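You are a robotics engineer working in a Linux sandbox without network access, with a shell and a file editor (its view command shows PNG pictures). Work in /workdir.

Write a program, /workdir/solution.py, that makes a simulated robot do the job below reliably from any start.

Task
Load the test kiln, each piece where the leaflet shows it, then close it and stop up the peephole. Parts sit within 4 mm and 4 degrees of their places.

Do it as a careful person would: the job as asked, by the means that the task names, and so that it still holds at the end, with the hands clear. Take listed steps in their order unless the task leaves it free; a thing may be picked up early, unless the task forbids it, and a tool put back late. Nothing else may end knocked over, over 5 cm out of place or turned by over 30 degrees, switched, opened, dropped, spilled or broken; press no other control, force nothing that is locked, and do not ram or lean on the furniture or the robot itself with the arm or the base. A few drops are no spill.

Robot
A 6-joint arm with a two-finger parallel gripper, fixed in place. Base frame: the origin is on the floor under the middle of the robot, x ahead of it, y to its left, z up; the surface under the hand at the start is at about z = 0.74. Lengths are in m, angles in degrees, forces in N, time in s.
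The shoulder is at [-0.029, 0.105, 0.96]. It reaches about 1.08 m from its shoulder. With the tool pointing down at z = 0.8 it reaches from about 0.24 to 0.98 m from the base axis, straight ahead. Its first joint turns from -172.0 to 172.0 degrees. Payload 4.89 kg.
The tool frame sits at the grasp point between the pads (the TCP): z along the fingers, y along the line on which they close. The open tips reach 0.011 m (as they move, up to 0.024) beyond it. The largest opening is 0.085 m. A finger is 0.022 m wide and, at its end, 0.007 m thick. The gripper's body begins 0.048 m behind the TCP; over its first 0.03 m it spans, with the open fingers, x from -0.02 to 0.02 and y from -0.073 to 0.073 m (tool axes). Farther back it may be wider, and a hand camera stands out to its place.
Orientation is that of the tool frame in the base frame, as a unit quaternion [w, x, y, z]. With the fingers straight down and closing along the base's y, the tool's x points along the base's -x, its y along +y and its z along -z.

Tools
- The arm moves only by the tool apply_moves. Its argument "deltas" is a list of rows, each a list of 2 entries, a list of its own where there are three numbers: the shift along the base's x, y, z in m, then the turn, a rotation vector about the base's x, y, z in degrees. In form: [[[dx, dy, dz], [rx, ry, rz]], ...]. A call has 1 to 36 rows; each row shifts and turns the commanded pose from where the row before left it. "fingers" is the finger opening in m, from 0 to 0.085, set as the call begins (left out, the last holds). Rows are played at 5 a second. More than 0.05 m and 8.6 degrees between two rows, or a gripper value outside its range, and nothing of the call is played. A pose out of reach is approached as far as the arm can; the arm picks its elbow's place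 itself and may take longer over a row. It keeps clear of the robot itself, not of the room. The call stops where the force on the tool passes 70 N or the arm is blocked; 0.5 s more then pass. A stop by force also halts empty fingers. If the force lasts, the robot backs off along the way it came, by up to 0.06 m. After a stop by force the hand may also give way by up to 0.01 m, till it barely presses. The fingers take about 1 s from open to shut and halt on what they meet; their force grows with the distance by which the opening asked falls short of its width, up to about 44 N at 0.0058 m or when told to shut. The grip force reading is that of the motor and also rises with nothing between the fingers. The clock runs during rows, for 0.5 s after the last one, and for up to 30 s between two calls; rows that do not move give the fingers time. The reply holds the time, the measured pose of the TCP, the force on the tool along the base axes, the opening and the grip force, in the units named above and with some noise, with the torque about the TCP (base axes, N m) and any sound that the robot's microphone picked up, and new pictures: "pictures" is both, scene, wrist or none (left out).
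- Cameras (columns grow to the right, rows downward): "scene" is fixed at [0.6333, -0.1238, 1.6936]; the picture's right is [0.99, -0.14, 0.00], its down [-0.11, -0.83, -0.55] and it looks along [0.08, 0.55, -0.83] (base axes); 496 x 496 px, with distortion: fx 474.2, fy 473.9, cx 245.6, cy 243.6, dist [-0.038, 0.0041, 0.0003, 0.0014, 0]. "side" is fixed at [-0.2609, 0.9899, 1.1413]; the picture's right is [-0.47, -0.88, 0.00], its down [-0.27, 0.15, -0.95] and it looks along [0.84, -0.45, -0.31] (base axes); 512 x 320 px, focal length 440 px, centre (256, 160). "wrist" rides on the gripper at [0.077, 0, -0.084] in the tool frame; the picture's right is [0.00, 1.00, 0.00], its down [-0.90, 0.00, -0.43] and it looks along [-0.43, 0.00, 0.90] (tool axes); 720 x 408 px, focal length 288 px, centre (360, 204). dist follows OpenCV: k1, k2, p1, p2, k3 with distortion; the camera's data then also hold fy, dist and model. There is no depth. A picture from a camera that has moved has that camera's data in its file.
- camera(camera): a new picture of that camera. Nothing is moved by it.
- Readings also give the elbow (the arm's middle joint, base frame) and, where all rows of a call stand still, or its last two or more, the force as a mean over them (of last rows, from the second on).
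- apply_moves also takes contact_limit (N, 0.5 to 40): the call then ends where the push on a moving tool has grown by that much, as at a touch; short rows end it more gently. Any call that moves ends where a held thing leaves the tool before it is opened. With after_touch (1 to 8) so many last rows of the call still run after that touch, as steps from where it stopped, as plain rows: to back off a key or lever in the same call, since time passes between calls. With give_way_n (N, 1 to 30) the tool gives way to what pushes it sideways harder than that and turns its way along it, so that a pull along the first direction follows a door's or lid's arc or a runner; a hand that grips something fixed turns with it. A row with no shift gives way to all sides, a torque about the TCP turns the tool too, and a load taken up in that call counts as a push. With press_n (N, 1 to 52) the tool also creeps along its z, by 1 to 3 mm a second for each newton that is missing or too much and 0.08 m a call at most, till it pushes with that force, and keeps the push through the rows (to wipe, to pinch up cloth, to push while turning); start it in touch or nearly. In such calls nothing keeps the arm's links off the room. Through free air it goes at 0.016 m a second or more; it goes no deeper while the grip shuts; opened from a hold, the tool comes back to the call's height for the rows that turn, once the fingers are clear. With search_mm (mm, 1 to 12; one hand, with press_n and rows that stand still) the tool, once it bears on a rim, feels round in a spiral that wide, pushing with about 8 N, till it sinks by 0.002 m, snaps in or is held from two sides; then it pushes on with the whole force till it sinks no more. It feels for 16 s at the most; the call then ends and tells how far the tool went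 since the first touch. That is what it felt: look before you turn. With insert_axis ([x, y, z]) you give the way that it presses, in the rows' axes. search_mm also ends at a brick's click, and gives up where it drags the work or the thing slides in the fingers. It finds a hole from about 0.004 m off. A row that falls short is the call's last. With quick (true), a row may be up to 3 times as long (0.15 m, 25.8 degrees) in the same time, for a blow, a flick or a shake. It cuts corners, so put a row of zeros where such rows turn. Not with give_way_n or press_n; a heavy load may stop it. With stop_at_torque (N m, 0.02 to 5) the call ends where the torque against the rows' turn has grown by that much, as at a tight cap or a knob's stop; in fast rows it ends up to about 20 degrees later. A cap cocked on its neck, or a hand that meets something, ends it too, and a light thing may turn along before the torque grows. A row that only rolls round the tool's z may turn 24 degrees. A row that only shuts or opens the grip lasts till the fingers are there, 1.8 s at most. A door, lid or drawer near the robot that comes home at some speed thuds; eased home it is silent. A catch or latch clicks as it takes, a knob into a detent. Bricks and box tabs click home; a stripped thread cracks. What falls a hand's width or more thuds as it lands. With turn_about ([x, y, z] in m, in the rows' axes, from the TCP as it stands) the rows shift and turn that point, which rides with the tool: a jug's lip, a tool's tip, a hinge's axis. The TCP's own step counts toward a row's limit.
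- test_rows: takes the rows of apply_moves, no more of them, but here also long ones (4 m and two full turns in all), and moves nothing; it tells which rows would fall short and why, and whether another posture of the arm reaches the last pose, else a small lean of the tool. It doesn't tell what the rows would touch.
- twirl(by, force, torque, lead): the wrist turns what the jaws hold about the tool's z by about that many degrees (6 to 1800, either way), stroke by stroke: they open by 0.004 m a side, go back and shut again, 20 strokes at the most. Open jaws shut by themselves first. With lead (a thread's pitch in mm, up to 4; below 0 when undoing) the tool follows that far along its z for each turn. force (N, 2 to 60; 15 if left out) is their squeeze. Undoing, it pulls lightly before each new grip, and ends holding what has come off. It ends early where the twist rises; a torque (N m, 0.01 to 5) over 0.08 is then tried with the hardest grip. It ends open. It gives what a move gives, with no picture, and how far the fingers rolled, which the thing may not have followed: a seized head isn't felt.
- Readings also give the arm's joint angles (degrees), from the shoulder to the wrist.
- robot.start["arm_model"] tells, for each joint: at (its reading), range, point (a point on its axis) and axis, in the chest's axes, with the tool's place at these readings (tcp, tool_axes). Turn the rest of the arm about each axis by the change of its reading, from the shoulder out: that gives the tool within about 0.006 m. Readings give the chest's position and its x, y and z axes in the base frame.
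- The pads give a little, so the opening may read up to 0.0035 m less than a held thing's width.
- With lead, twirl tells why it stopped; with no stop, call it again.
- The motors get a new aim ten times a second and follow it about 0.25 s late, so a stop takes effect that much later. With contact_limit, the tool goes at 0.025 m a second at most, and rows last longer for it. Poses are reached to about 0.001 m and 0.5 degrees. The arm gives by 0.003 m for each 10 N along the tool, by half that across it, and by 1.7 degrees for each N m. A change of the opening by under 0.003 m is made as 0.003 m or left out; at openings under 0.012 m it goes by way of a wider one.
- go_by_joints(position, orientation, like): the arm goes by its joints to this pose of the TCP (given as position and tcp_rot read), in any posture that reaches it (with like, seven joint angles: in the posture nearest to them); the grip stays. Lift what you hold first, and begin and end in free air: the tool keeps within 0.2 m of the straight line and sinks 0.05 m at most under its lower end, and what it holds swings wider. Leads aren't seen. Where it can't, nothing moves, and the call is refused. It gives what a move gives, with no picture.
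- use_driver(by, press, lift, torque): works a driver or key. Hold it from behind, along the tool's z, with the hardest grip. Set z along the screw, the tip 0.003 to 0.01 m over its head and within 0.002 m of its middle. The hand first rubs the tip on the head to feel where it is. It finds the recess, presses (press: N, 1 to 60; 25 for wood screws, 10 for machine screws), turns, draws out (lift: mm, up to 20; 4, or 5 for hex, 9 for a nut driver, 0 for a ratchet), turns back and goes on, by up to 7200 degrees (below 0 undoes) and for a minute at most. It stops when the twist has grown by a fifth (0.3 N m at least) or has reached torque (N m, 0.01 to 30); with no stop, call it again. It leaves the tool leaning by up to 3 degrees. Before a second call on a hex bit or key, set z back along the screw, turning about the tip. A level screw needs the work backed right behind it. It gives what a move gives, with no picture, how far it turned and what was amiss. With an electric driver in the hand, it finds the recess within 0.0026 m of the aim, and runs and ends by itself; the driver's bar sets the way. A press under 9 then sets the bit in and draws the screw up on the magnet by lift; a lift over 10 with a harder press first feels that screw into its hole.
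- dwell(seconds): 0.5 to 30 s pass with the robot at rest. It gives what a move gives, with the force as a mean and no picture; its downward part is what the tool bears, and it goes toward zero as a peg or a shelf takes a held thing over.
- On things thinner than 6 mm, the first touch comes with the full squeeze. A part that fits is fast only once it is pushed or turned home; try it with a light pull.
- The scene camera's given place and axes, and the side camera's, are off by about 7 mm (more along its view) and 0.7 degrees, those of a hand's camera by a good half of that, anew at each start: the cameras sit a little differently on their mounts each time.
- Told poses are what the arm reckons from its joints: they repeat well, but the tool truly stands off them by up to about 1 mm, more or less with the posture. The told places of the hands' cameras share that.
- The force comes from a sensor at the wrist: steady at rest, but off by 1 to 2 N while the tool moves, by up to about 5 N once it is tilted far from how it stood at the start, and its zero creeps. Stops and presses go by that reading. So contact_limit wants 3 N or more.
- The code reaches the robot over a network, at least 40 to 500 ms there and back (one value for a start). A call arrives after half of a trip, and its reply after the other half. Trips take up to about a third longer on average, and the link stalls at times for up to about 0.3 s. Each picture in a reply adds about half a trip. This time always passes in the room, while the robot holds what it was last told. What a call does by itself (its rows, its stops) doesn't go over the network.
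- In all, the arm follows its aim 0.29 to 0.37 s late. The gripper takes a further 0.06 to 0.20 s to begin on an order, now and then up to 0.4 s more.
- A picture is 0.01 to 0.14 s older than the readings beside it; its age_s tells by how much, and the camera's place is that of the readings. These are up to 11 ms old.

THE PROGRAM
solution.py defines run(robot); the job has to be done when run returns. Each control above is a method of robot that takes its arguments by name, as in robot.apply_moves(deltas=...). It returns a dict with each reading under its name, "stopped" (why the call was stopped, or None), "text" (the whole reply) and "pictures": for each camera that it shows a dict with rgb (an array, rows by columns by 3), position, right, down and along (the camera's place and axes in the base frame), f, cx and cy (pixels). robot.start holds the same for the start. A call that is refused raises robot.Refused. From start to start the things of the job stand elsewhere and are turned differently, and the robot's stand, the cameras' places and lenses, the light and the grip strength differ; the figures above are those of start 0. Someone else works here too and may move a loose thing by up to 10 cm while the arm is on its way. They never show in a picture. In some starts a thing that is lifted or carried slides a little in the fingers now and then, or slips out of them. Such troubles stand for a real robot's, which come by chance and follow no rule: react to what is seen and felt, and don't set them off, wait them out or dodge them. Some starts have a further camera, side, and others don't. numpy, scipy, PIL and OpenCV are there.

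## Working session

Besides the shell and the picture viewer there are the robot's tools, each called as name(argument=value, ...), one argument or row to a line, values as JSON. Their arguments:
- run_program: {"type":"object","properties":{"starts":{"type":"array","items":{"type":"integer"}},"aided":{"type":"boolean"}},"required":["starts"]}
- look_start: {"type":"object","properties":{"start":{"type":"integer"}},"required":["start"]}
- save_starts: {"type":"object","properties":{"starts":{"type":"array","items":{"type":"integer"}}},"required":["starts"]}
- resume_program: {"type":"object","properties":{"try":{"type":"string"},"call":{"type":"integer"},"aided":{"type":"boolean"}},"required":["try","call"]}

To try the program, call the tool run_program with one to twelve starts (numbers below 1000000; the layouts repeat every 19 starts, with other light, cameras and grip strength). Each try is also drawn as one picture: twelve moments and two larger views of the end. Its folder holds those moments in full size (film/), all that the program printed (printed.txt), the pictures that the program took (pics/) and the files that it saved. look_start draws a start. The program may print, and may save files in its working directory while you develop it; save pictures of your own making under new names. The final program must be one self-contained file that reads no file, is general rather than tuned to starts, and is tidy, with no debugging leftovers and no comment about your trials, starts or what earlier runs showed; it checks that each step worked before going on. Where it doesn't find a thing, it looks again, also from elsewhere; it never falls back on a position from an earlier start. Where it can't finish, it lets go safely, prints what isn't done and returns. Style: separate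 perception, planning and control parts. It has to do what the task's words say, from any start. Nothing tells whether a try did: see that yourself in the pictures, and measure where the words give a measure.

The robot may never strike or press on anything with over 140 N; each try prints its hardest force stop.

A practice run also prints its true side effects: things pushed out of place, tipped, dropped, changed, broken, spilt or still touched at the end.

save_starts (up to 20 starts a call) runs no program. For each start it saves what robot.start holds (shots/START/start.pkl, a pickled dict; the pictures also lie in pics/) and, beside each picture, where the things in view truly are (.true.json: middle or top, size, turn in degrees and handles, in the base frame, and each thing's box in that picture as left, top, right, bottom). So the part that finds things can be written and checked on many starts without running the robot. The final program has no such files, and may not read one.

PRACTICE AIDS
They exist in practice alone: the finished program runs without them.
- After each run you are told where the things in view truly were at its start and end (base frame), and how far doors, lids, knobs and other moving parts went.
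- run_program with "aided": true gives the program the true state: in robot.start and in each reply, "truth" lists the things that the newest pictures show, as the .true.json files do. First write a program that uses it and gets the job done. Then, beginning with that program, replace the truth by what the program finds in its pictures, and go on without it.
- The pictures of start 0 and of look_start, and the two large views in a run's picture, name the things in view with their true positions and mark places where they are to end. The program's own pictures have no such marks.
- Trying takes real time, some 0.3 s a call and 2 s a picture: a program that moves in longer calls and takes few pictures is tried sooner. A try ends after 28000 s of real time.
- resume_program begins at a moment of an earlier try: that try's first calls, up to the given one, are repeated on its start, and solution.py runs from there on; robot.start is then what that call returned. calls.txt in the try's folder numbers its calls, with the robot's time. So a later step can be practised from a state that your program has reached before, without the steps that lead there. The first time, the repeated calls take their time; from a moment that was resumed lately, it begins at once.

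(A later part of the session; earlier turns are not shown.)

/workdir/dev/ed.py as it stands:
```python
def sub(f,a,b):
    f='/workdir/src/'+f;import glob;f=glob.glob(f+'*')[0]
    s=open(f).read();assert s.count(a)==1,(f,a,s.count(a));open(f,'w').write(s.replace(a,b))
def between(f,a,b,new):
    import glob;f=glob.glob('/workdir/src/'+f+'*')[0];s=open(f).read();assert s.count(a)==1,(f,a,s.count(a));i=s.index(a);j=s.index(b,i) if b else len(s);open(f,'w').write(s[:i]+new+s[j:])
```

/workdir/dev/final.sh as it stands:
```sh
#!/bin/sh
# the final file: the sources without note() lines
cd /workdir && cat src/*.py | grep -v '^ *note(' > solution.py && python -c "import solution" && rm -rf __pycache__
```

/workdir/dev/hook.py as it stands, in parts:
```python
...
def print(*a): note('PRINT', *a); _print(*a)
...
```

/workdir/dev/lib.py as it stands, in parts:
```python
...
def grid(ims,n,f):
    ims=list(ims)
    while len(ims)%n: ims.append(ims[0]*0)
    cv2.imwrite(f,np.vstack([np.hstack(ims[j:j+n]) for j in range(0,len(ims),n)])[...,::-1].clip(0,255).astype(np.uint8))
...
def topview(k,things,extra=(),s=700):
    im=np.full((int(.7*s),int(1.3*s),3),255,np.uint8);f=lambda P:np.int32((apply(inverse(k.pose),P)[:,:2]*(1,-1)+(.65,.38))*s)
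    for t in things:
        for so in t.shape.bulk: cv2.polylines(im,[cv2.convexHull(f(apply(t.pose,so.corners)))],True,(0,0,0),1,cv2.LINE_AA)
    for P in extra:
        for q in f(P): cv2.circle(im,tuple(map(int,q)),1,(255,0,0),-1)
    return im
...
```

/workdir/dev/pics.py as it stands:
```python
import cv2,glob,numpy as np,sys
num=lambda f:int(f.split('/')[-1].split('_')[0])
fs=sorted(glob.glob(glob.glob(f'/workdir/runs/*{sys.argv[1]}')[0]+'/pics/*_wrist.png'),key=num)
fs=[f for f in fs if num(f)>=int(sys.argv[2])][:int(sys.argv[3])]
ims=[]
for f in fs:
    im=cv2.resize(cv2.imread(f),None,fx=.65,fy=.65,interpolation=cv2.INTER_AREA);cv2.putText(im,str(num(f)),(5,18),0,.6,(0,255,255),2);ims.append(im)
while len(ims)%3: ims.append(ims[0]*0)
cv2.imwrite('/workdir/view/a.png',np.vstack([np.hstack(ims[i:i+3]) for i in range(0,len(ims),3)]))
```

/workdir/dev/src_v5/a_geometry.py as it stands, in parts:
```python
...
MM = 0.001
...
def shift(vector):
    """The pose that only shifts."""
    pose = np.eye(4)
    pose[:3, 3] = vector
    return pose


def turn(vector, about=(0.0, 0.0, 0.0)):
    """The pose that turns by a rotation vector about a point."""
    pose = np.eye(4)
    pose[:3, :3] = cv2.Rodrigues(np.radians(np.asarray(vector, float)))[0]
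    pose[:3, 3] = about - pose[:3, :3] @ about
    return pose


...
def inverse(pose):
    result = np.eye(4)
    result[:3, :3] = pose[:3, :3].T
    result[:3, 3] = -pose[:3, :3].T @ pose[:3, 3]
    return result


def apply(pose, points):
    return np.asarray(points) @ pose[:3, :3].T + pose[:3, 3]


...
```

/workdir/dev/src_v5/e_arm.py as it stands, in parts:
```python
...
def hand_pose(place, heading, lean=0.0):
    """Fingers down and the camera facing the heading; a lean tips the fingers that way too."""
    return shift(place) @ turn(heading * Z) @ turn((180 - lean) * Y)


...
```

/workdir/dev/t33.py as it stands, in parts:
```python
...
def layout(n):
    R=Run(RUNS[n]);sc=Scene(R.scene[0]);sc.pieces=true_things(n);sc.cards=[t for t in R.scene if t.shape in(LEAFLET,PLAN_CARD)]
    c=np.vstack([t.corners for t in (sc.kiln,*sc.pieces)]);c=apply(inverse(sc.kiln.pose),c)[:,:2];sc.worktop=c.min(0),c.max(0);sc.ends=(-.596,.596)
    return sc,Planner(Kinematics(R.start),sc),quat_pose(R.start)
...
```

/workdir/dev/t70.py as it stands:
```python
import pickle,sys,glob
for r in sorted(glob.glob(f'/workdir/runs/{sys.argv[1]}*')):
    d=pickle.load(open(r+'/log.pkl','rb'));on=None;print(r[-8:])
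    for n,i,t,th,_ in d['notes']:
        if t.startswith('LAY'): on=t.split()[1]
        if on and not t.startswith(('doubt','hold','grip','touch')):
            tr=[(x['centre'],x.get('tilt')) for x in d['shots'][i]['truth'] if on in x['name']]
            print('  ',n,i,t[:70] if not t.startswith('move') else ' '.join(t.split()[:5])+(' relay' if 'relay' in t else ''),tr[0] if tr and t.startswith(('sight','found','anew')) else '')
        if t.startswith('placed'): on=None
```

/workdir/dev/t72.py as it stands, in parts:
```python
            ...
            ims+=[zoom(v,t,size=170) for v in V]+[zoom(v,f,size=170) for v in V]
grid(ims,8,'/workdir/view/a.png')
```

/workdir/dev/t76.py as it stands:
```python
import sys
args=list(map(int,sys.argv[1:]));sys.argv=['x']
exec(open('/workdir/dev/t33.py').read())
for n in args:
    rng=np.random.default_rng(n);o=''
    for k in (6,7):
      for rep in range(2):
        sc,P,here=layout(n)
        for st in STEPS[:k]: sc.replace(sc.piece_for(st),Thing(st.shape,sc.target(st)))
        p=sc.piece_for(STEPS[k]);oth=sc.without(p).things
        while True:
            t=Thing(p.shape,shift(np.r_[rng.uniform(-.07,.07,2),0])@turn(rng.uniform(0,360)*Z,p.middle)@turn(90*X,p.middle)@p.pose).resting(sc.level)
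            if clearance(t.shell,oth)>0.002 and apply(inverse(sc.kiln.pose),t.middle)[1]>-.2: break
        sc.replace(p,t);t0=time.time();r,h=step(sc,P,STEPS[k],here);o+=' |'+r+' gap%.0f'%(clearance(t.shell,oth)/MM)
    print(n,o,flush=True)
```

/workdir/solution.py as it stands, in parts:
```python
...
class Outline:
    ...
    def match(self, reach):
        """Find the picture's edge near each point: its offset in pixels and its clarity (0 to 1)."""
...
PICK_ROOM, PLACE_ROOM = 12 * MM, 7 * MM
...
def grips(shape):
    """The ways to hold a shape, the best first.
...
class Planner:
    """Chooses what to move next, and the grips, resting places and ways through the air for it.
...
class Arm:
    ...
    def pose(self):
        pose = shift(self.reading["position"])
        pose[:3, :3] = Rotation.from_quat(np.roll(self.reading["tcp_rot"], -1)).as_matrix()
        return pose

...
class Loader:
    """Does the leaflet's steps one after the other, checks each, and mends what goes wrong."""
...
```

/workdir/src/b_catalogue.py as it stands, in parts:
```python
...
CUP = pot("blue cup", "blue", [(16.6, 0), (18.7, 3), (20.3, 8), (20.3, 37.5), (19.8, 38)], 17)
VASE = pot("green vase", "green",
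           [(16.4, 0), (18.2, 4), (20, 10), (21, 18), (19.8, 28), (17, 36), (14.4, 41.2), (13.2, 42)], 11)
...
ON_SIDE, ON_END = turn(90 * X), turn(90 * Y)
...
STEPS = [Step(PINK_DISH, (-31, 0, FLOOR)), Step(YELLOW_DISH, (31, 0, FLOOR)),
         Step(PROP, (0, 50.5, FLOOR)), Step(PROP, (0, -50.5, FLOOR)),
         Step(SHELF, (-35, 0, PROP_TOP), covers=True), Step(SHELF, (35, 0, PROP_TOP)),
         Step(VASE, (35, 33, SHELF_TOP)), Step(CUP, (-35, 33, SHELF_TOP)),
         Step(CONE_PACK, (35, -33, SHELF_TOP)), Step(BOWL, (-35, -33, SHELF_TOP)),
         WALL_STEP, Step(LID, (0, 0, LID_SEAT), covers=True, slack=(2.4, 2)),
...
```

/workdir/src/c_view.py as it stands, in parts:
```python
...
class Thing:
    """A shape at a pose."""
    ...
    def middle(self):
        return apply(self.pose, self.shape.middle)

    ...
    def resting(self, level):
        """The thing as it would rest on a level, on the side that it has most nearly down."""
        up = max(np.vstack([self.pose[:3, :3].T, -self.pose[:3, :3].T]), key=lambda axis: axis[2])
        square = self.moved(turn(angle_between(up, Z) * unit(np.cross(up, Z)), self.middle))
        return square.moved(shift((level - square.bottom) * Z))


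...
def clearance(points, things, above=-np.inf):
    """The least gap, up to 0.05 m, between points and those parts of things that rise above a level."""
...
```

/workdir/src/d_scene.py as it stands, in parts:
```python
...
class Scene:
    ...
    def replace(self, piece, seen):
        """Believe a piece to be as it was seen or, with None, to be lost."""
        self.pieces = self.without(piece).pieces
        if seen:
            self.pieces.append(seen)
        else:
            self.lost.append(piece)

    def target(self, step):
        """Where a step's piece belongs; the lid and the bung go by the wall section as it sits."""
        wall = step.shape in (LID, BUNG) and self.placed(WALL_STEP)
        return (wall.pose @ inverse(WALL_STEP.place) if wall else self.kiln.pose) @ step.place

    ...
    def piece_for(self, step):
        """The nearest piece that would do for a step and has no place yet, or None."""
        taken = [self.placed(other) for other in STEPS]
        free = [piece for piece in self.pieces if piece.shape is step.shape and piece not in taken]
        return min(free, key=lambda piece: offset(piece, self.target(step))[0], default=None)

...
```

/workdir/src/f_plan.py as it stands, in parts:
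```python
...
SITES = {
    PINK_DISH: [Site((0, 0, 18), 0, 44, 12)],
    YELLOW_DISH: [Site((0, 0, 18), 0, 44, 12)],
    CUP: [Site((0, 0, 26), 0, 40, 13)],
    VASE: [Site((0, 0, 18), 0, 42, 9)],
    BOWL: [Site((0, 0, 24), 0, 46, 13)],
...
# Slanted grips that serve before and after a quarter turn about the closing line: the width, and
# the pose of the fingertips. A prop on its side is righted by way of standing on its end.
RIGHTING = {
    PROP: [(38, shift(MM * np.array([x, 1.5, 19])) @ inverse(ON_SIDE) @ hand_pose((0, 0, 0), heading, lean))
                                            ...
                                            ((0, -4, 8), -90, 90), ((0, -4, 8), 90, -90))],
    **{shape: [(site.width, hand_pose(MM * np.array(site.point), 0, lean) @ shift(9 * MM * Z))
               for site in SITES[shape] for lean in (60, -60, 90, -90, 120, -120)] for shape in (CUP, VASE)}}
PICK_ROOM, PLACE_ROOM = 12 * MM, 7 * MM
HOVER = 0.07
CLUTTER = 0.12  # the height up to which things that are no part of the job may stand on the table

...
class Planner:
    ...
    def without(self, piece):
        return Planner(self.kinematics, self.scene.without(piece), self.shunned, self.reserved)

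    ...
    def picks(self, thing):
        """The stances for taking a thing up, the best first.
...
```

```bash
cd /workdir && cat > dev/t77.py <<'EOF'
import sys
sys.argv=['x']
exec(open('/workdir/dev/t33.py').read())
ims=[]
for n,want in ((3,(1,)),(4,(3,)),(6,(0,1)),(7,(1,))):
    rng=np.random.default_rng(n);c=0
    for k in (6,7):
      for rep in range(2):
        sc,P,here=layout(n)
        for st in STEPS[:k]: sc.replace(sc.piece_for(st),Thing(st.shape,sc.target(st)))
        p=sc.piece_for(STEPS[k]);oth=sc.without(p).things
        while True:
            t=Thing(p.shape,shift(np.r_[rng.uniform(-.07,.07,2),0])@turn(rng.uniform(0,360)*Z,p.middle)@turn(90*X,p.middle)@p.pose).resting(sc.level)
            if clearance(t.shell,oth)>0.002 and apply(inverse(sc.kiln.pose),t.middle)[1]>-.2: break
        sc.replace(p,t)
        if c in want:
            print(n,c,t.middle.round(3),len(P.without(t).picks(t)),[(round(a,1),round(g.cost)) for a,g,_ in P.without(t).picks(t)])
            ims.append(topview(sc.kiln,sc.things,[apply(t.pose,[(0,0,z) for z in np.linspace(.02,.08,12)])],s=500))
        c+=1
grid(ims,2,'/workdir/view/a.png')
EOF
python dev/t77.py | head
```

```text
3 1 [0.791 0.442 0.759] 0 []
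4 3 [0.675 0.362 0.759] 0 []
6 0 [0.717 0.687 0.76 ] 0 []
6 1 [0.694 0.777 0.76 ] 0 []
7 1 [0.629 0.511 0.761] 0 []
```

View /workdir/view/a.png

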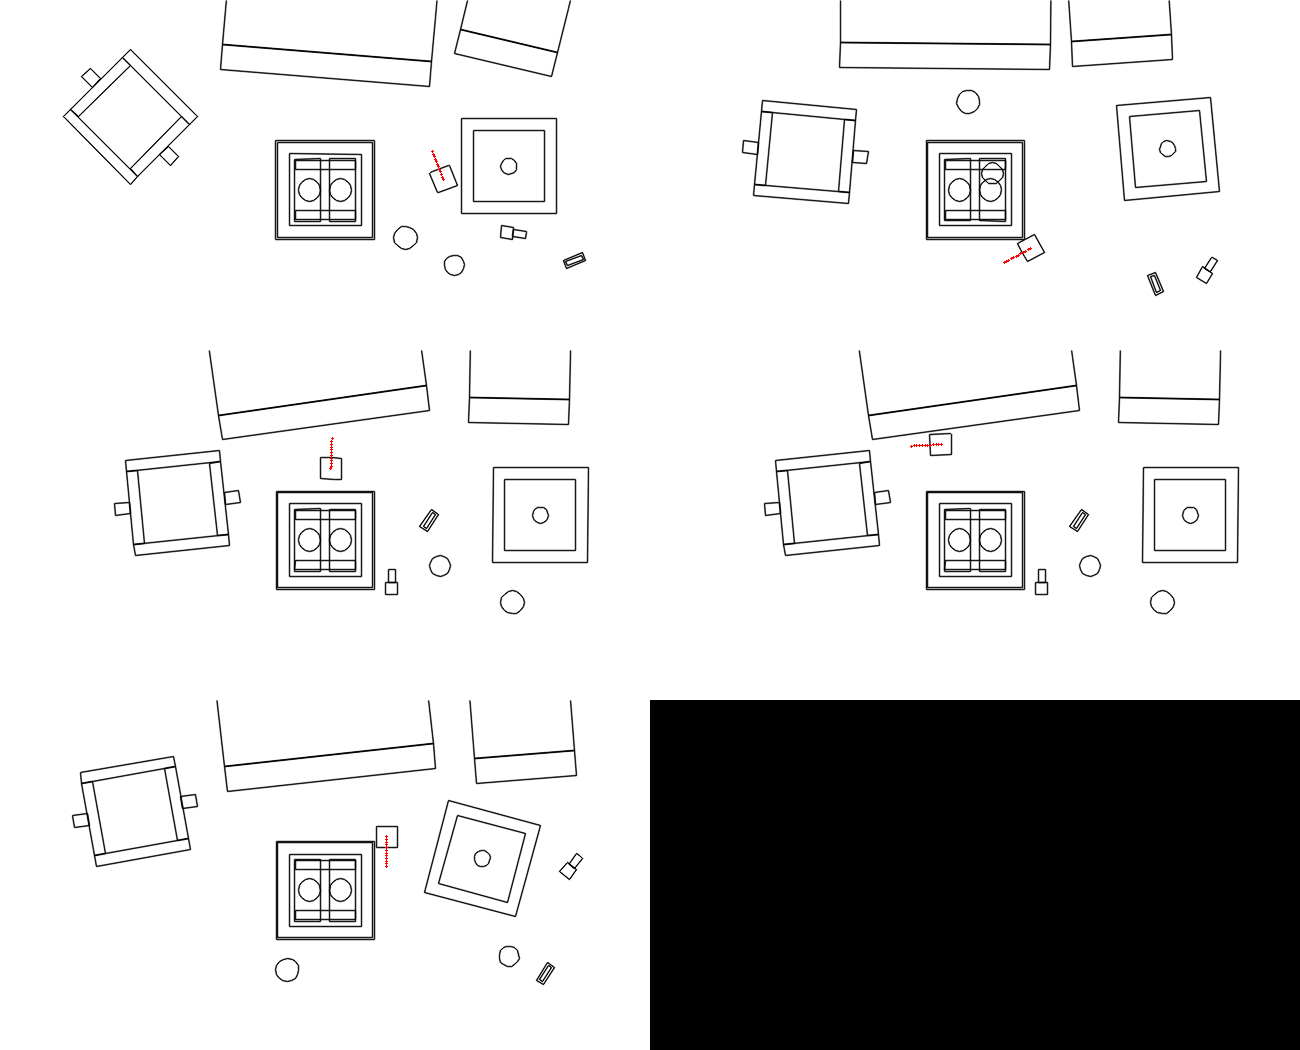

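```bash
cd /workdir && python - <<'EOF'
exec(open('/workdir/dev/ed.py').read())
sub('f','''    **{shape: [(site.width, hand_pose(MM * np.array(site.point), 0, lean) @ shift(9 * MM * Z))
               for site in SITES[shape] for lean in (60, -60, 90, -90, 120, -120)] for shape in (CUP, VASE)}}
''','''    **{shape: [(site.width, hand_pose(MM * np.array(site.point), 0, lean) @ shift(9 * MM * Z))
               for site in SITES[shape] for lean in (60, -60, 90, -90)]
       + [(shape.height / MM, shift(shape.middle) @ ON_SIDE @ hand_pose(-15 * MM * Z, heading))
          for heading in (0, 180)] for shape in (CUP, VASE)}}
''')
sub('f','''# the pose of the fingertips. A prop on its side is righted by way of standing on its end.
''','''# the pose of the fingertips. A prop on its side is righted by way of standing on its end. A lying
# pot that is hemmed in is first taken from above, across or by its ends, to where there is room.
''')
EOF
export OMP_NUM_THREADS=1 OPENBLAS_NUM_THREADS=1; (timeout 550 python dev/t76.py 3 4 > /tmp/a.txt 2>&1 &  timeout 550 python dev/t76.py 6 7 > /tmp/b.txt 2>&1; wait); cat /tmp/a.txt /tmp/b.txt | cut -c1-260 | head -30
```

```text
3  | c13.0 g6.5(1s) gap35 | c42.3 g20.0(45s) c12.7 g6.5(1s) gap9 | c12.1 g6.5(1s) gap50 | c12.4 g6.2(1s) gap50
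4  | c12.2 g6.2(1s) gap35 | c11.8 g6.2(1s) gap31 | c12.2 g6.5(1s) gap50 | c41.6 g20.0(66s) c12.4 g6.2(1s) gap5
6  | NONE gap23 | NONE gap12 | c13.3 g6.2(1s) gap47 | c12.2 g6.5(1s) gap50
7  | c17.9 g6.2(1s) gap3 | c42.3 g20.0(89s) c12.1 g6.2(1s) gap5 | c11.9 g6.5(1s) gap50 | c36.9 g20.0 o-4(28s) gap24
```

```bash
cd /workdir && cat > dev/force_ends.py <<'EOF'

_picks = Planner.picks
_ended = set()
def _end_picks(self, thing):
    found = _picks(self, thing)
    if thing.rolls and thing.shape not in _ended:
        return [p for p in found if abs(p[1].tool[2, 1]) > 0.9] or found
    return found
Planner.picks = _end_picks
_put0 = Loader.put
def _put1(self, target):
    if abs(self.hold.thing.pose[1, 2]) > 0.9: _ended.add(self.hold.thing.shape)
    _put0(self, target)
Loader.put = _put1
EOF
cat src/*.py dev/sabotage2.py dev/force_ends.py dev/hook.py > solution.py && python -c "import solution"; rm -rf __pycache__
```

```text
(no output)
```

run_program(
  starts=[307,308],
  aided=true,
)

```text
start 307: the program ran to its end; ended at 638 s after 249 calls; force stops 0; side effects: none; picture: runs/048_start307/film.png
truly, at the start (base frame, m): kiln prop middle [0.247, 0.756, 0.759], turned 121.0 degrees; kiln shelf middle [0.365, 0.702, 0.744], turned -53.0 degrees; kiln prop middle [0.278, 0.861, 0.759], turned 125.0 degrees; kiln shelf middle [0.431, 0.617, 0.744], turned -17.0 degrees; pink unfired dish middle [0.521, 0.42, 0.751], turned 78.0 degrees; yellow unfired dish middle [0.591, 0.346, 0.751], turned -9.0 degrees; blue unfired cup middle [0.684, 0.305, 0.759], turned 160.0 degrees; green unfired vase middle [0.779, 0.499, 0.761], turned 84.0 degrees; purple unfired bowl middle [0.654, 0.413, 0.754], turned 135.0 degrees; witness cone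 pack middle [0.861, 0.142, 0.758], turned -23.0 degrees; kiln wall section middle [0.435, 0.973, 0.795], turned 90.0 degrees; kiln lid middle [0.901, 0.368, 0.766], turned -45.0 degrees; peephole bung middle [0.813, 0.267, 0.752], turned -142.0 degrees
truly, at the end (base frame, m): kiln prop middle [0.643, 0.631, 0.802], turned -45.0 degrees; kiln shelf middle [0.632, 0.569, 0.825], turned -45.0 degrees; kiln prop middle [0.572, 0.559, 0.802], turned -45.0 degrees; kiln shelf middle [0.584, 0.62, 0.825], turned -45.0 degrees; pink unfired dish middle [0.587, 0.616, 0.794], turned 120.0 degrees; yellow unfired dish middle [0.63, 0.573, 0.794], turned -49.0 degrees; blue unfired cup middle [0.607, 0.643, 0.849], turned 84.0 degrees; green unfired vase middle [0.656, 0.593, 0.851], turned 135.0 degrees; purple unfired bowl middle [0.654, 0.413, 0.754], turned 135.0 degrees; witness cone pack middle [0.861, 0.142, 0.758], turned -23.0 degrees; kiln wall section middle [0.435, 0.973, 0.795], turned 90.0 degrees; kiln lid middle [0.901, 0.368, 0.766], turned -45.0 degrees; peephole bung middle [0.813, 0.267, 0.752], turned -142.0 degrees; test kiln leaflet middle [0.838, 0.813, 0.873], turned -50.0 degrees
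an outlook is left out: there is no clear way
Given up (too many attempts). Not in place: cone pack, purple bowl, wall section, lid, bung.

start 308: the program ran to its end; ended at 732 s after 276 calls; force stops 0; side effects: none; picture: runs/048_start308/film.png
truly, at the start (base frame, m): kiln prop middle [0.278, 0.692, 0.759], turned -59.0 degrees; kiln shelf middle [0.42, 0.616, 0.744], turned -41.0 degrees; kiln prop middle [0.362, 0.716, 0.759], turned -37.0 degrees; kiln shelf middle [0.468, 0.515, 0.744], turned 175.0 degrees; pink unfired dish middle [0.554, 0.406, 0.751], turned -164.0 degrees; yellow unfired dish middle [0.609, 0.354, 0.751], turned -77.0 degrees; blue unfired cup middle [0.72, 0.347, 0.759], turned 175.0 degrees; green unfired vase middle [0.83, 0.2, 0.761], turned -52.0 degrees; purple unfired bowl middle [0.793, 0.658, 0.754], turned -15.0 degrees; witness cone pack middle [0.801, 0.136, 0.758], turned 67.0 degrees; kiln wall section middle [0.491, 0.817, 0.795], turned -50.0 degrees; kiln lid middle [1.009, 0.31, 0.766], turned -130.0 degrees; peephole bung middle [0.895, 0.082, 0.752], turned -76.0 degrees
truly, at the end (base frame, m): kiln prop middle [0.643, 0.488, 0.802], turned 135.0 degrees; kiln shelf middle [0.704, 0.499, 0.825], turned -45.0 degrees; kiln prop middle [0.715, 0.56, 0.802], turned 135.0 degrees; kiln shelf middle [0.654, 0.548, 0.825], turned 135.0 degrees; pink unfired dish middle [0.658, 0.545, 0.794], turned -134.0 degrees; yellow unfired dish middle [0.701, 0.501, 0.794], turned -146.0 degrees; blue unfired cup middle [0.679, 0.571, 0.849], turned 88.0 degrees; green unfired vase middle [0.728, 0.523, 0.851], turned 74.0 degrees; purple unfired bowl middle [0.793, 0.658, 0.754], turned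 -15.0 degrees; witness cone pack middle [0.801, 0.136, 0.758], turned 67.0 degrees; kiln wall section middle [0.491, 0.817, 0.795], turned -50.0 degrees; kiln lid middle [1.009, 0.31, 0.766], turned -130.0 degrees; peephole bung middle [0.895, 0.082, 0.752], turned -76.0 degrees; test kiln leaflet middle [0.875, 0.803, 0.873], turned -45.0 degrees
Given up (too many attempts). Not in place: cone pack, purple bowl, wall section, lid, bung.
```

```bash
cd /workdir && sed -i "s/('doubt','hold','grip','touch')/('doubt',) if len(sys.argv)>2 else ('doubt','hold','grip','touch')/" dev/t70.py; python dev/t70.py 048 v | cut -c1-135 | awk '/start/{print} /anew/{p=1} p{print} /placed/{p=0}' | head -90
```

```text
start307
   154 44 anew green vase 0.7 0.41 0.32 0.3 0.3 0.41 0.5 0.31 0.4 0.25 0.29 0.46 ([0.726, 0.459, 0.76], 94)
   154 44 move green vase 40.5 20 relay 
   156 45 sight green vase 0.7 [3.000e-04 7.356e-01] ([0.726, 0.459, 0.76], 94)
   160 45 grip 41.9 28.2 [1.0, 0.4, -0.3] [0.1 0.2 0.7] 
   161 46 hold green vase 0.5 0.77 [-0.8  0.4  1.7] [-0.  -0.4  0.1]  
   164 47 hold green vase 0.72 0.72 
   167 47 touch 0.7 [0.5, 0.5, 0.1] 41.9 [-0.4 -0.7  0.3] 
   171 48 sight green vase 0.69 [0.0021 0.3298] ([0.73, 0.472, 0.76], 93)
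   171 48 move green vase 11.9 6.2 
   173 49 sight green vase 0.77 [0.001  0.2786] ([0.73, 0.472, 0.76], 93)
   177 49 grip 40.3 21.2 [1.3, 2.7, -0.2] [-0.2 -0.1  0.3] 
   178 50 hold green vase 0.59 0.63 [ 0.6  0.3 -0.3] [-0.1  2.7  0. ]  
   181 51 hold green vase 0.64 0.64 
   184 51 touch 2.3 [0.3, 3.7, 1.8] 40.3 [-0.5  0.3  2.3] 
   188 52 sight green vase 0.76 [0.0011 0.001 ] ([0.656, 0.593, 0.851], 0)
   188 52 placed green vase [1.1 0. ] 
   212 59 anew blue cup 0.8 0.56 0.33 0.45 0.31 0.48 0.55 0.48 0.34 0.48 0.38 0. ([0.836, 0.562, 0.759], 88)
   212 59 move blue cup 42.9 20 relay 
   214 60 sight blue cup 0.66 [9.0000e-04 2.1574e+00] ([0.836, 0.562, 0.759], 88)
   218 60 grip 38.1 27.6 [1.1, 1.6, 0.2] [-0.3  0.3  0.4] 
   219 61 hold blue cup 0.55 0.68 [-0.8  0.9  1.2] [ 0.  -0.8  0.3]  
   222 62 hold blue cup 0.67 0.67 
   225 62 touch 0.2 [0.6, 0.8, 1.0] 38.1 [ 0.  -0.2 -0. ] 
   229 63 sight blue cup 0.76 [0.0035 0.4205] ([0.809, 0.508, 0.759], 88)
   229 63 move blue cup 12.9 6.5 
   231 64 sight blue cup 0.67 [0.0005 0.3402] ([0.809, 0.508, 0.759], 88)
   235 64 grip 39.0 21.1 [0.5, 3.1, 0.8] [-0.1 -0.1 -0.2] 
   236 65 hold blue cup 0.48 0.82 [-0.5  0.2  0.8] [-0.   2.4 -0. ]  
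   239 66 hold blue cup 0.93 0.93 
   242 66 touch 1.4 [0.3, 1.1, 1.7] 39.0 [-0.1 -0.   1.4] 
   246 67 sight blue cup 0.9 [0.0003 0.0009] ([0.607, 0.643, 0.849], 0)
   246 67 placed blue cup [0.3 0. ] 
start308
   155 44 anew green vase 0.67 0.28 0.27 0.31 0.32 0.35 0.51 0.31 0.36 0.34 0.33 ([0.9, 0.15, 0.76], 93)
   155 44 move green vase 41.2 20 relay 
   157 45 sight green vase 0.7 [6.000e-04 8.877e-01] ([0.9, 0.15, 0.76], 93)
   161 45 grip 42.9 40.9 [-0.2, -0.1, 0.0] [-0.2  0.3  0.6] 
   162 46 hold green vase 0.22 0.68 [-0.2 -0.3  1.8] [-0.2 -0.5  0.1]  
   165 47 hold green vase 0.6 0.6 
   168 47 touch 0.9 [0.0, 0.8, 0.4] 42.4 [-0.5 -0.9 -0.3] 
   172 48 sight green vase 0.69 [1.2000e-03 1.4018e+00] ([0.793, 0.256, 0.76], 93)
   172 48 move green vase 12.1 6.2 
   174 49 sight green vase 0.69 [0.001 0.602] ([0.793, 0.256, 0.76], 93)
   178 49 grip 40.5 40.8 [-2.7, -1.7, 0.9] [ 0.1 -0.8  0.3] 
   179 50 hold green vase 0.3 0.59 [ 0.5 -0.2  0.7] [ 0.1  1.6 -0.1]  
   182 51 hold green vase 0.64 0.77 [0.  0.6 0.7] [-0.  11.9 -0.2] SLID 
   185 51 touch 3.7 [-2.9, -1.8, -1.9] 40.5 [0.2 0.1 3.7] 
   187 52 hold green vase 0.72 0.72 
   190 52 touch 3.9 [-2.7, -2.0, 0.1] 40.5 [-0.2 -0.5  3.9] 
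   194 53 sight green vase 0.66 [0.0042 0.0021] ([0.729, 0.522, 0.851], 0)
   194 53 move green vase 0.5 0.0 
   196 54 sight green vase 0.85 [0.0021 0.0001] ([0.729, 0.522, 0.851], 0)
   200 54 grip 40.8 40.8 [-0.3, 0.1, 0.9] [-0.2  0.1 -0.5] 
   201 55 hold green vase 0.51 0.76 [-0.3 -0.  -0.6] [-0.  -0.9 -0. ]  
   204 56 hold green vase 0.76 0.76 
   207 56 touch 0.4 [-0.6, 0.4, 0.7] 40.8 [ 0.3 -0.1  0.4] 
   211 57 sight green vase 0.8 [0.0011 0.0021] ([0.728, 0.523, 0.851], 0)
   211 57 placed green vase [1.1 0. ] 
   237 65 anew blue cup 0.72 0.42 0.33 0.34 0.26 0.24 0.48 0.34 0.25 0.33 0.31 0 ([0.75, 0.333, 0.759], 88)
   237 65 move blue cup 40.2 20 relay 
   239 66 sight blue cup 0.77 [8.0000e-04 1.2228e+00] ([0.75, 0.333, 0.759], 88)
   243 66 grip 38.1 41.0 [-0.4, 0.4, -0.8] [-0.  -0.7 -0. ] 
   244 67 hold blue cup 0.5 0.65 [-0.8 -0.2  1.6] [0.  0.5 0.2]  
   247 68 hold blue cup 0.6 0.6 
   250 68 touch 0.1 [0.0, 0.0, 0.8] 38.1 [ 0.1 -0.   0.4] 
   254 69 sight blue cup 0.77 [5.0000e-04 1.3068e+00] ([0.755, 0.33, 0.759], 88)
   254 69 move blue cup 12.4 6.2 
   256 70 sight blue cup 0.82 [9.0000e-04 1.8786e+00] ([0.755, 0.33, 0.759], 88)
   260 70 grip 38.3 40.0 [0.2, 0.9, -1.2] [-0.2  0.   0.7] 
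   261 71 hold blue cup 0.58 0.78 [-0.5  0.1  0.3] [-0.1 -3.   0.1]  
   264 72 hold blue cup 0.58 0.75 [ 0.3  0.3 -0.2] [-0.2  2.3  0.2] SLID 
   267 72 touch 1.6 [-1.9, -0.1, -2.1] 38.3 [0.  0.4 1.6] 
   271 73 sight blue cup 0.67 [0.0028 0.0021] ([0.679, 0.571, 0.849], 0)
   271 73 move blue cup 1.4 0.0 
   273 74 sight blue cup 0.85 [0.0018 0.0002] ([0.679, 0.571, 0.849], 0)
   274 74 placed blue cup [1. 0.] 
```

```bash
cd /workdir; cat runs/042_start293/printed.txt; ls runs/042_start293/pics | grep wrist.png | sort -n | tail -15 | tr '\n' ' '; python dev/pics.py 042_start293 $(ls runs/042_start293/pics | grep wrist.png | sort -n | tail -15 | head -1 | cut -d_ -f1 | sed 's/^0*//') 15
```

```text
last check: something in the kiln is out of place
The kiln is loaded and closed, and the peephole is stopped.
336_wrist.png 352_wrist.png 354_wrist.png 356_wrist.png 358_wrist.png 361_wrist.png 363_wrist.png 366_wrist.png 368_wrist.png 370_wrist.png 372_wrist.png 374_wrist.png 376_wrist.png 379_wrist.png 381_wrist.png 
```

View /workdir/view/a.png

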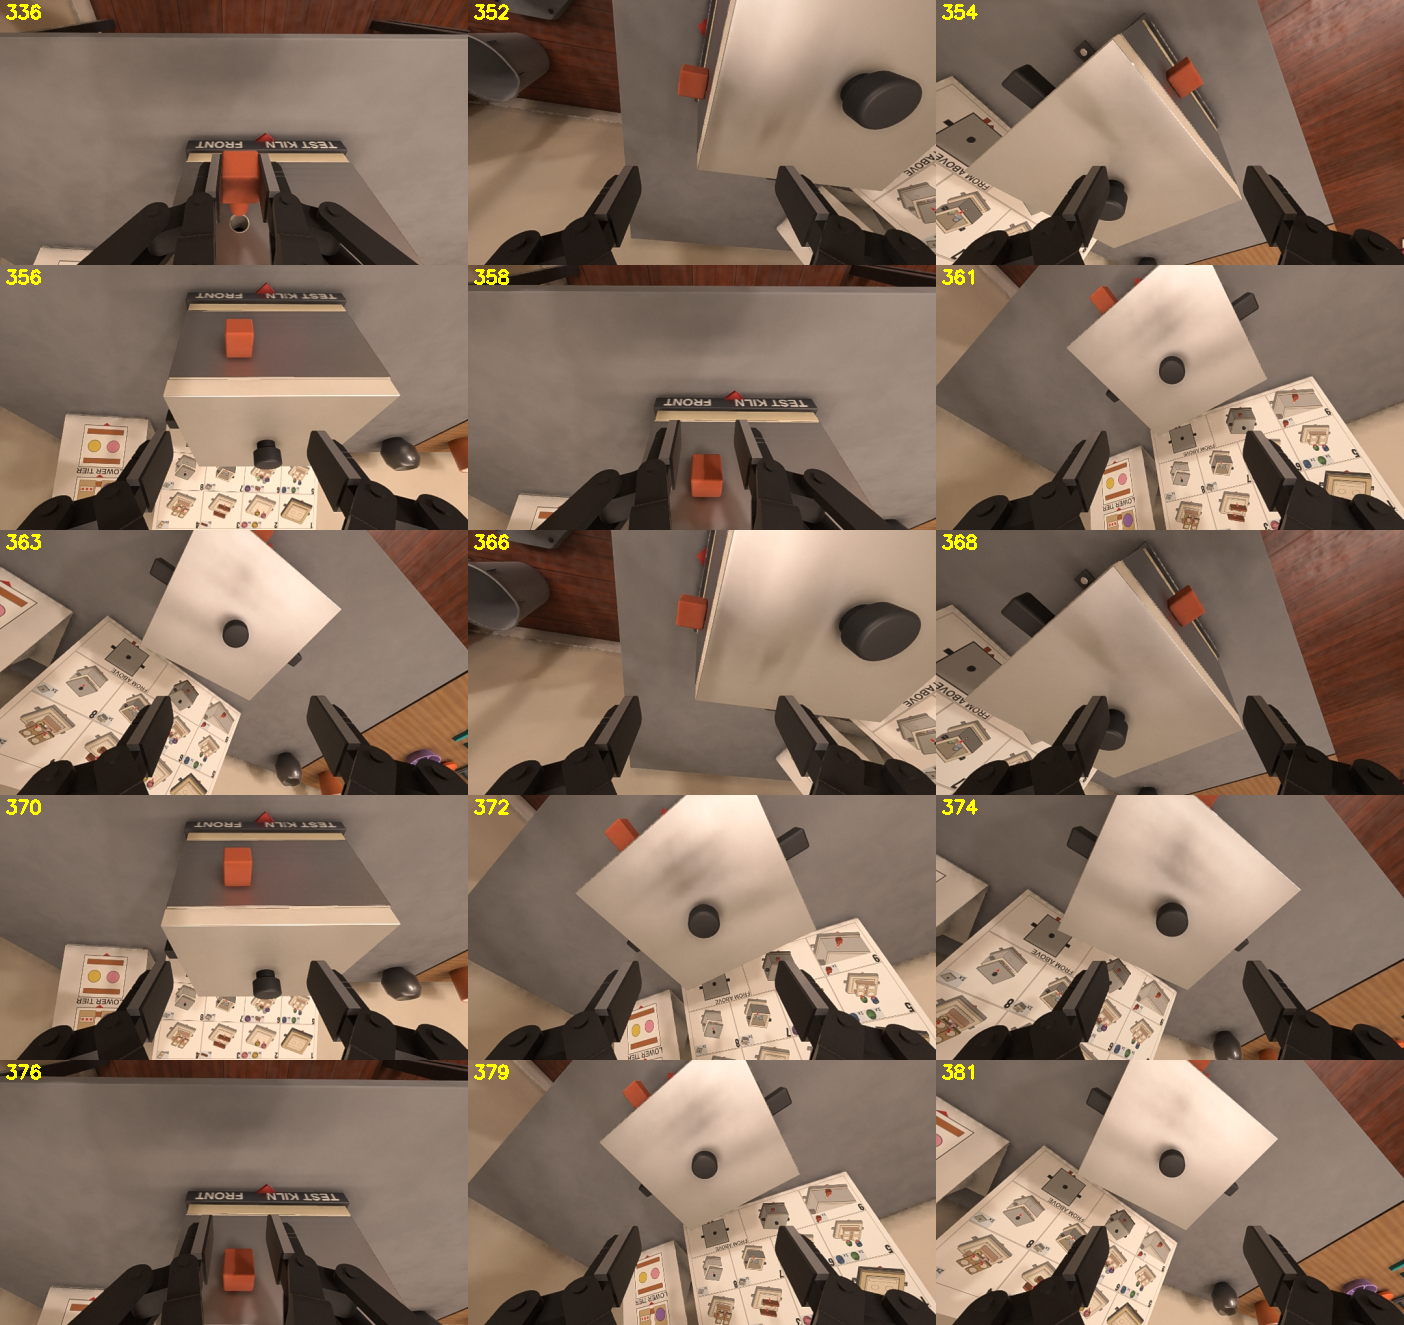

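```bash
cd /workdir && sh dev/final.sh && cp solution.py dev/final_049.py; wc -l solution.py; awk 'length>110' solution.py | head; grep -n -i -E "note\(|truth|pickle|open\(|start [0-9]|debug|TODO" solution.py | head; python - <<'EOF'
import re,ast
s=open('/workdir/solution.py').read()
print('triple blanks',[s[:m.start()].count('\n') for m in re.finditer(r'\n\n\n\n',s)])
L=s.split('\n')
for i,l in enumerate(L):
    if re.match(r'(def|class|@)',l) and not L[i-1].startswith('@') and (L[i-1] or L[i-2]) and not L[i-2].startswith('# ==') : print('blank',i+1,l)
t=ast.parse(s)
names=[n.name for n in ast.walk(t) if isinstance(n,(ast.FunctionDef,ast.ClassDef))]+[x.id for n in t.body if isinstance(n,ast.Assign) for tt in n.targets for x in ast.walk(tt) if isinstance(x,ast.Name)]
print('unused',[n for n in set(names) if len(re.findall(r'\b'+n+r'\b',s))<2])
EOF
grep -n -B4 -A3 "^LIKELY" solution.py; grep -n -A16 "^# Slanted" solution.py; python -m pyflakes solution.py 2>&1 | head -3
```

```text
2014 solution.py
triple blanks []
unused []
910-                found.append((likeness(thing, views, others), thing))
911-    return sorted(found, key=lambda entry: -entry[0])
912-
913-
914:LIKELY, CLEARLY_BETTER = 0.5, 0.12
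915-
916-
917-def likeliest(things, views, others, measure=likeness):
1234:# Slanted grips that serve before and after a quarter turn about the closing line: the width, and
1235-# the pose of the fingertips. A prop on its side is righted by way of standing on its end. A lying
1236-# pot that is hemmed in is first taken from above, across or by its ends, to where there is room.
1237-RIGHTING = {
1238-    PROP: [(38, shift(MM * np.array([x, 1.5, 19])) @ inverse(ON_SIDE) @ hand_pose((0, 0, 0), heading, lean))
1239-           for x, heading in ((-35, 0), (35, 180), (-48, 0), (48, 180)) for lean in (45, 35, 55)],
1240-    CONE_PACK: [(42, hand_pose(MM * np.array(tips), heading, lean))
1241-                for tips, heading, lean in (((0, 1.5, 10.5), -90, 55), ((0, 1.5, 10.5), 90, -35),
1242-                                            ((0, -4, 8), -90, 90), ((0, -4, 8), 90, -90))],
1243-    **{shape: [(site.width, hand_pose(MM * np.array(site.point), 0, lean) @ shift(9 * MM * Z))
1244-               for site in SITES[shape] for lean in (60, -60, 90, -90)]
1245-       + [(shape.height / MM, shift(shape.middle) @ ON_SIDE @ hand_pose(-15 * MM * Z, heading))
1246-          for heading in (0, 180)] for shape in (CUP, VASE)}}
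1247-PICK_ROOM, PLACE_ROOM = 12 * MM, 7 * MM
1248-HOVER = 0.07
1249-CLUTTER = 0.12  # the height up to which things that are no part of the job may stand on the table
1250-
python3.13: No module named pyflakes
```

```bash
cd /workdir && python - <<'EOF'
exec(open('/workdir/dev/ed.py').read())
between('f','''    **{shape: [(site.width''','''PICK_ROOM, PLACE_ROOM''','''    CUP: lying_grips(CUP), VASE: lying_grips(VASE)}
''')
between('f','''# Slanted grips that serve''','''RIGHTING = {''','''

def lying_grips(shape):
    """Grips on a pot on its side: slanted, to right it, or from above, to take it out of a tight spot."""
    site = SITES[shape][0]
    point = MM * np.array(site.point)
    across = [hand_pose(point, 0, lean) @ shift(9 * MM * Z) for lean in (60, -60, 90, -90)]
    by_ends = [shift(shape.middle) @ ON_SIDE @ hand_pose(-15 * MM * Z, heading) for heading in (0, 180)]
    return [(site.width, tips) for tips in across] + [(shape.height / MM, tips) for tips in by_ends]


# Slanted grips that serve before and after a quarter turn about the closing line: the width, and
# the pose of the fingertips. A prop on its side is righted by way of standing on its end.
''')
EOF
cp dev/final_049.py /tmp/prev.py; sh dev/final.sh && cp solution.py dev/final_049.py; awk 'length>110' solution.py | head -3; cd /tmp && cp /workdir/solution.py /tmp/now.py && python -c "
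import prev,now,numpy as np
for n in ('CUP','VASE','PROP','CONE_PACK'):
    a,b=prev.grips(getattr(prev,n)),now.grips(getattr(now,n)); print(n,len(a),len(b),all(np.allclose(x.tool,y.tool) and x.width==y.width for x,y in zip(a,b)))"
```

```text
CUP 17 17 True
VASE 17 17 True
PROP 89 89 True
CONE_PACK 26 26 True
```

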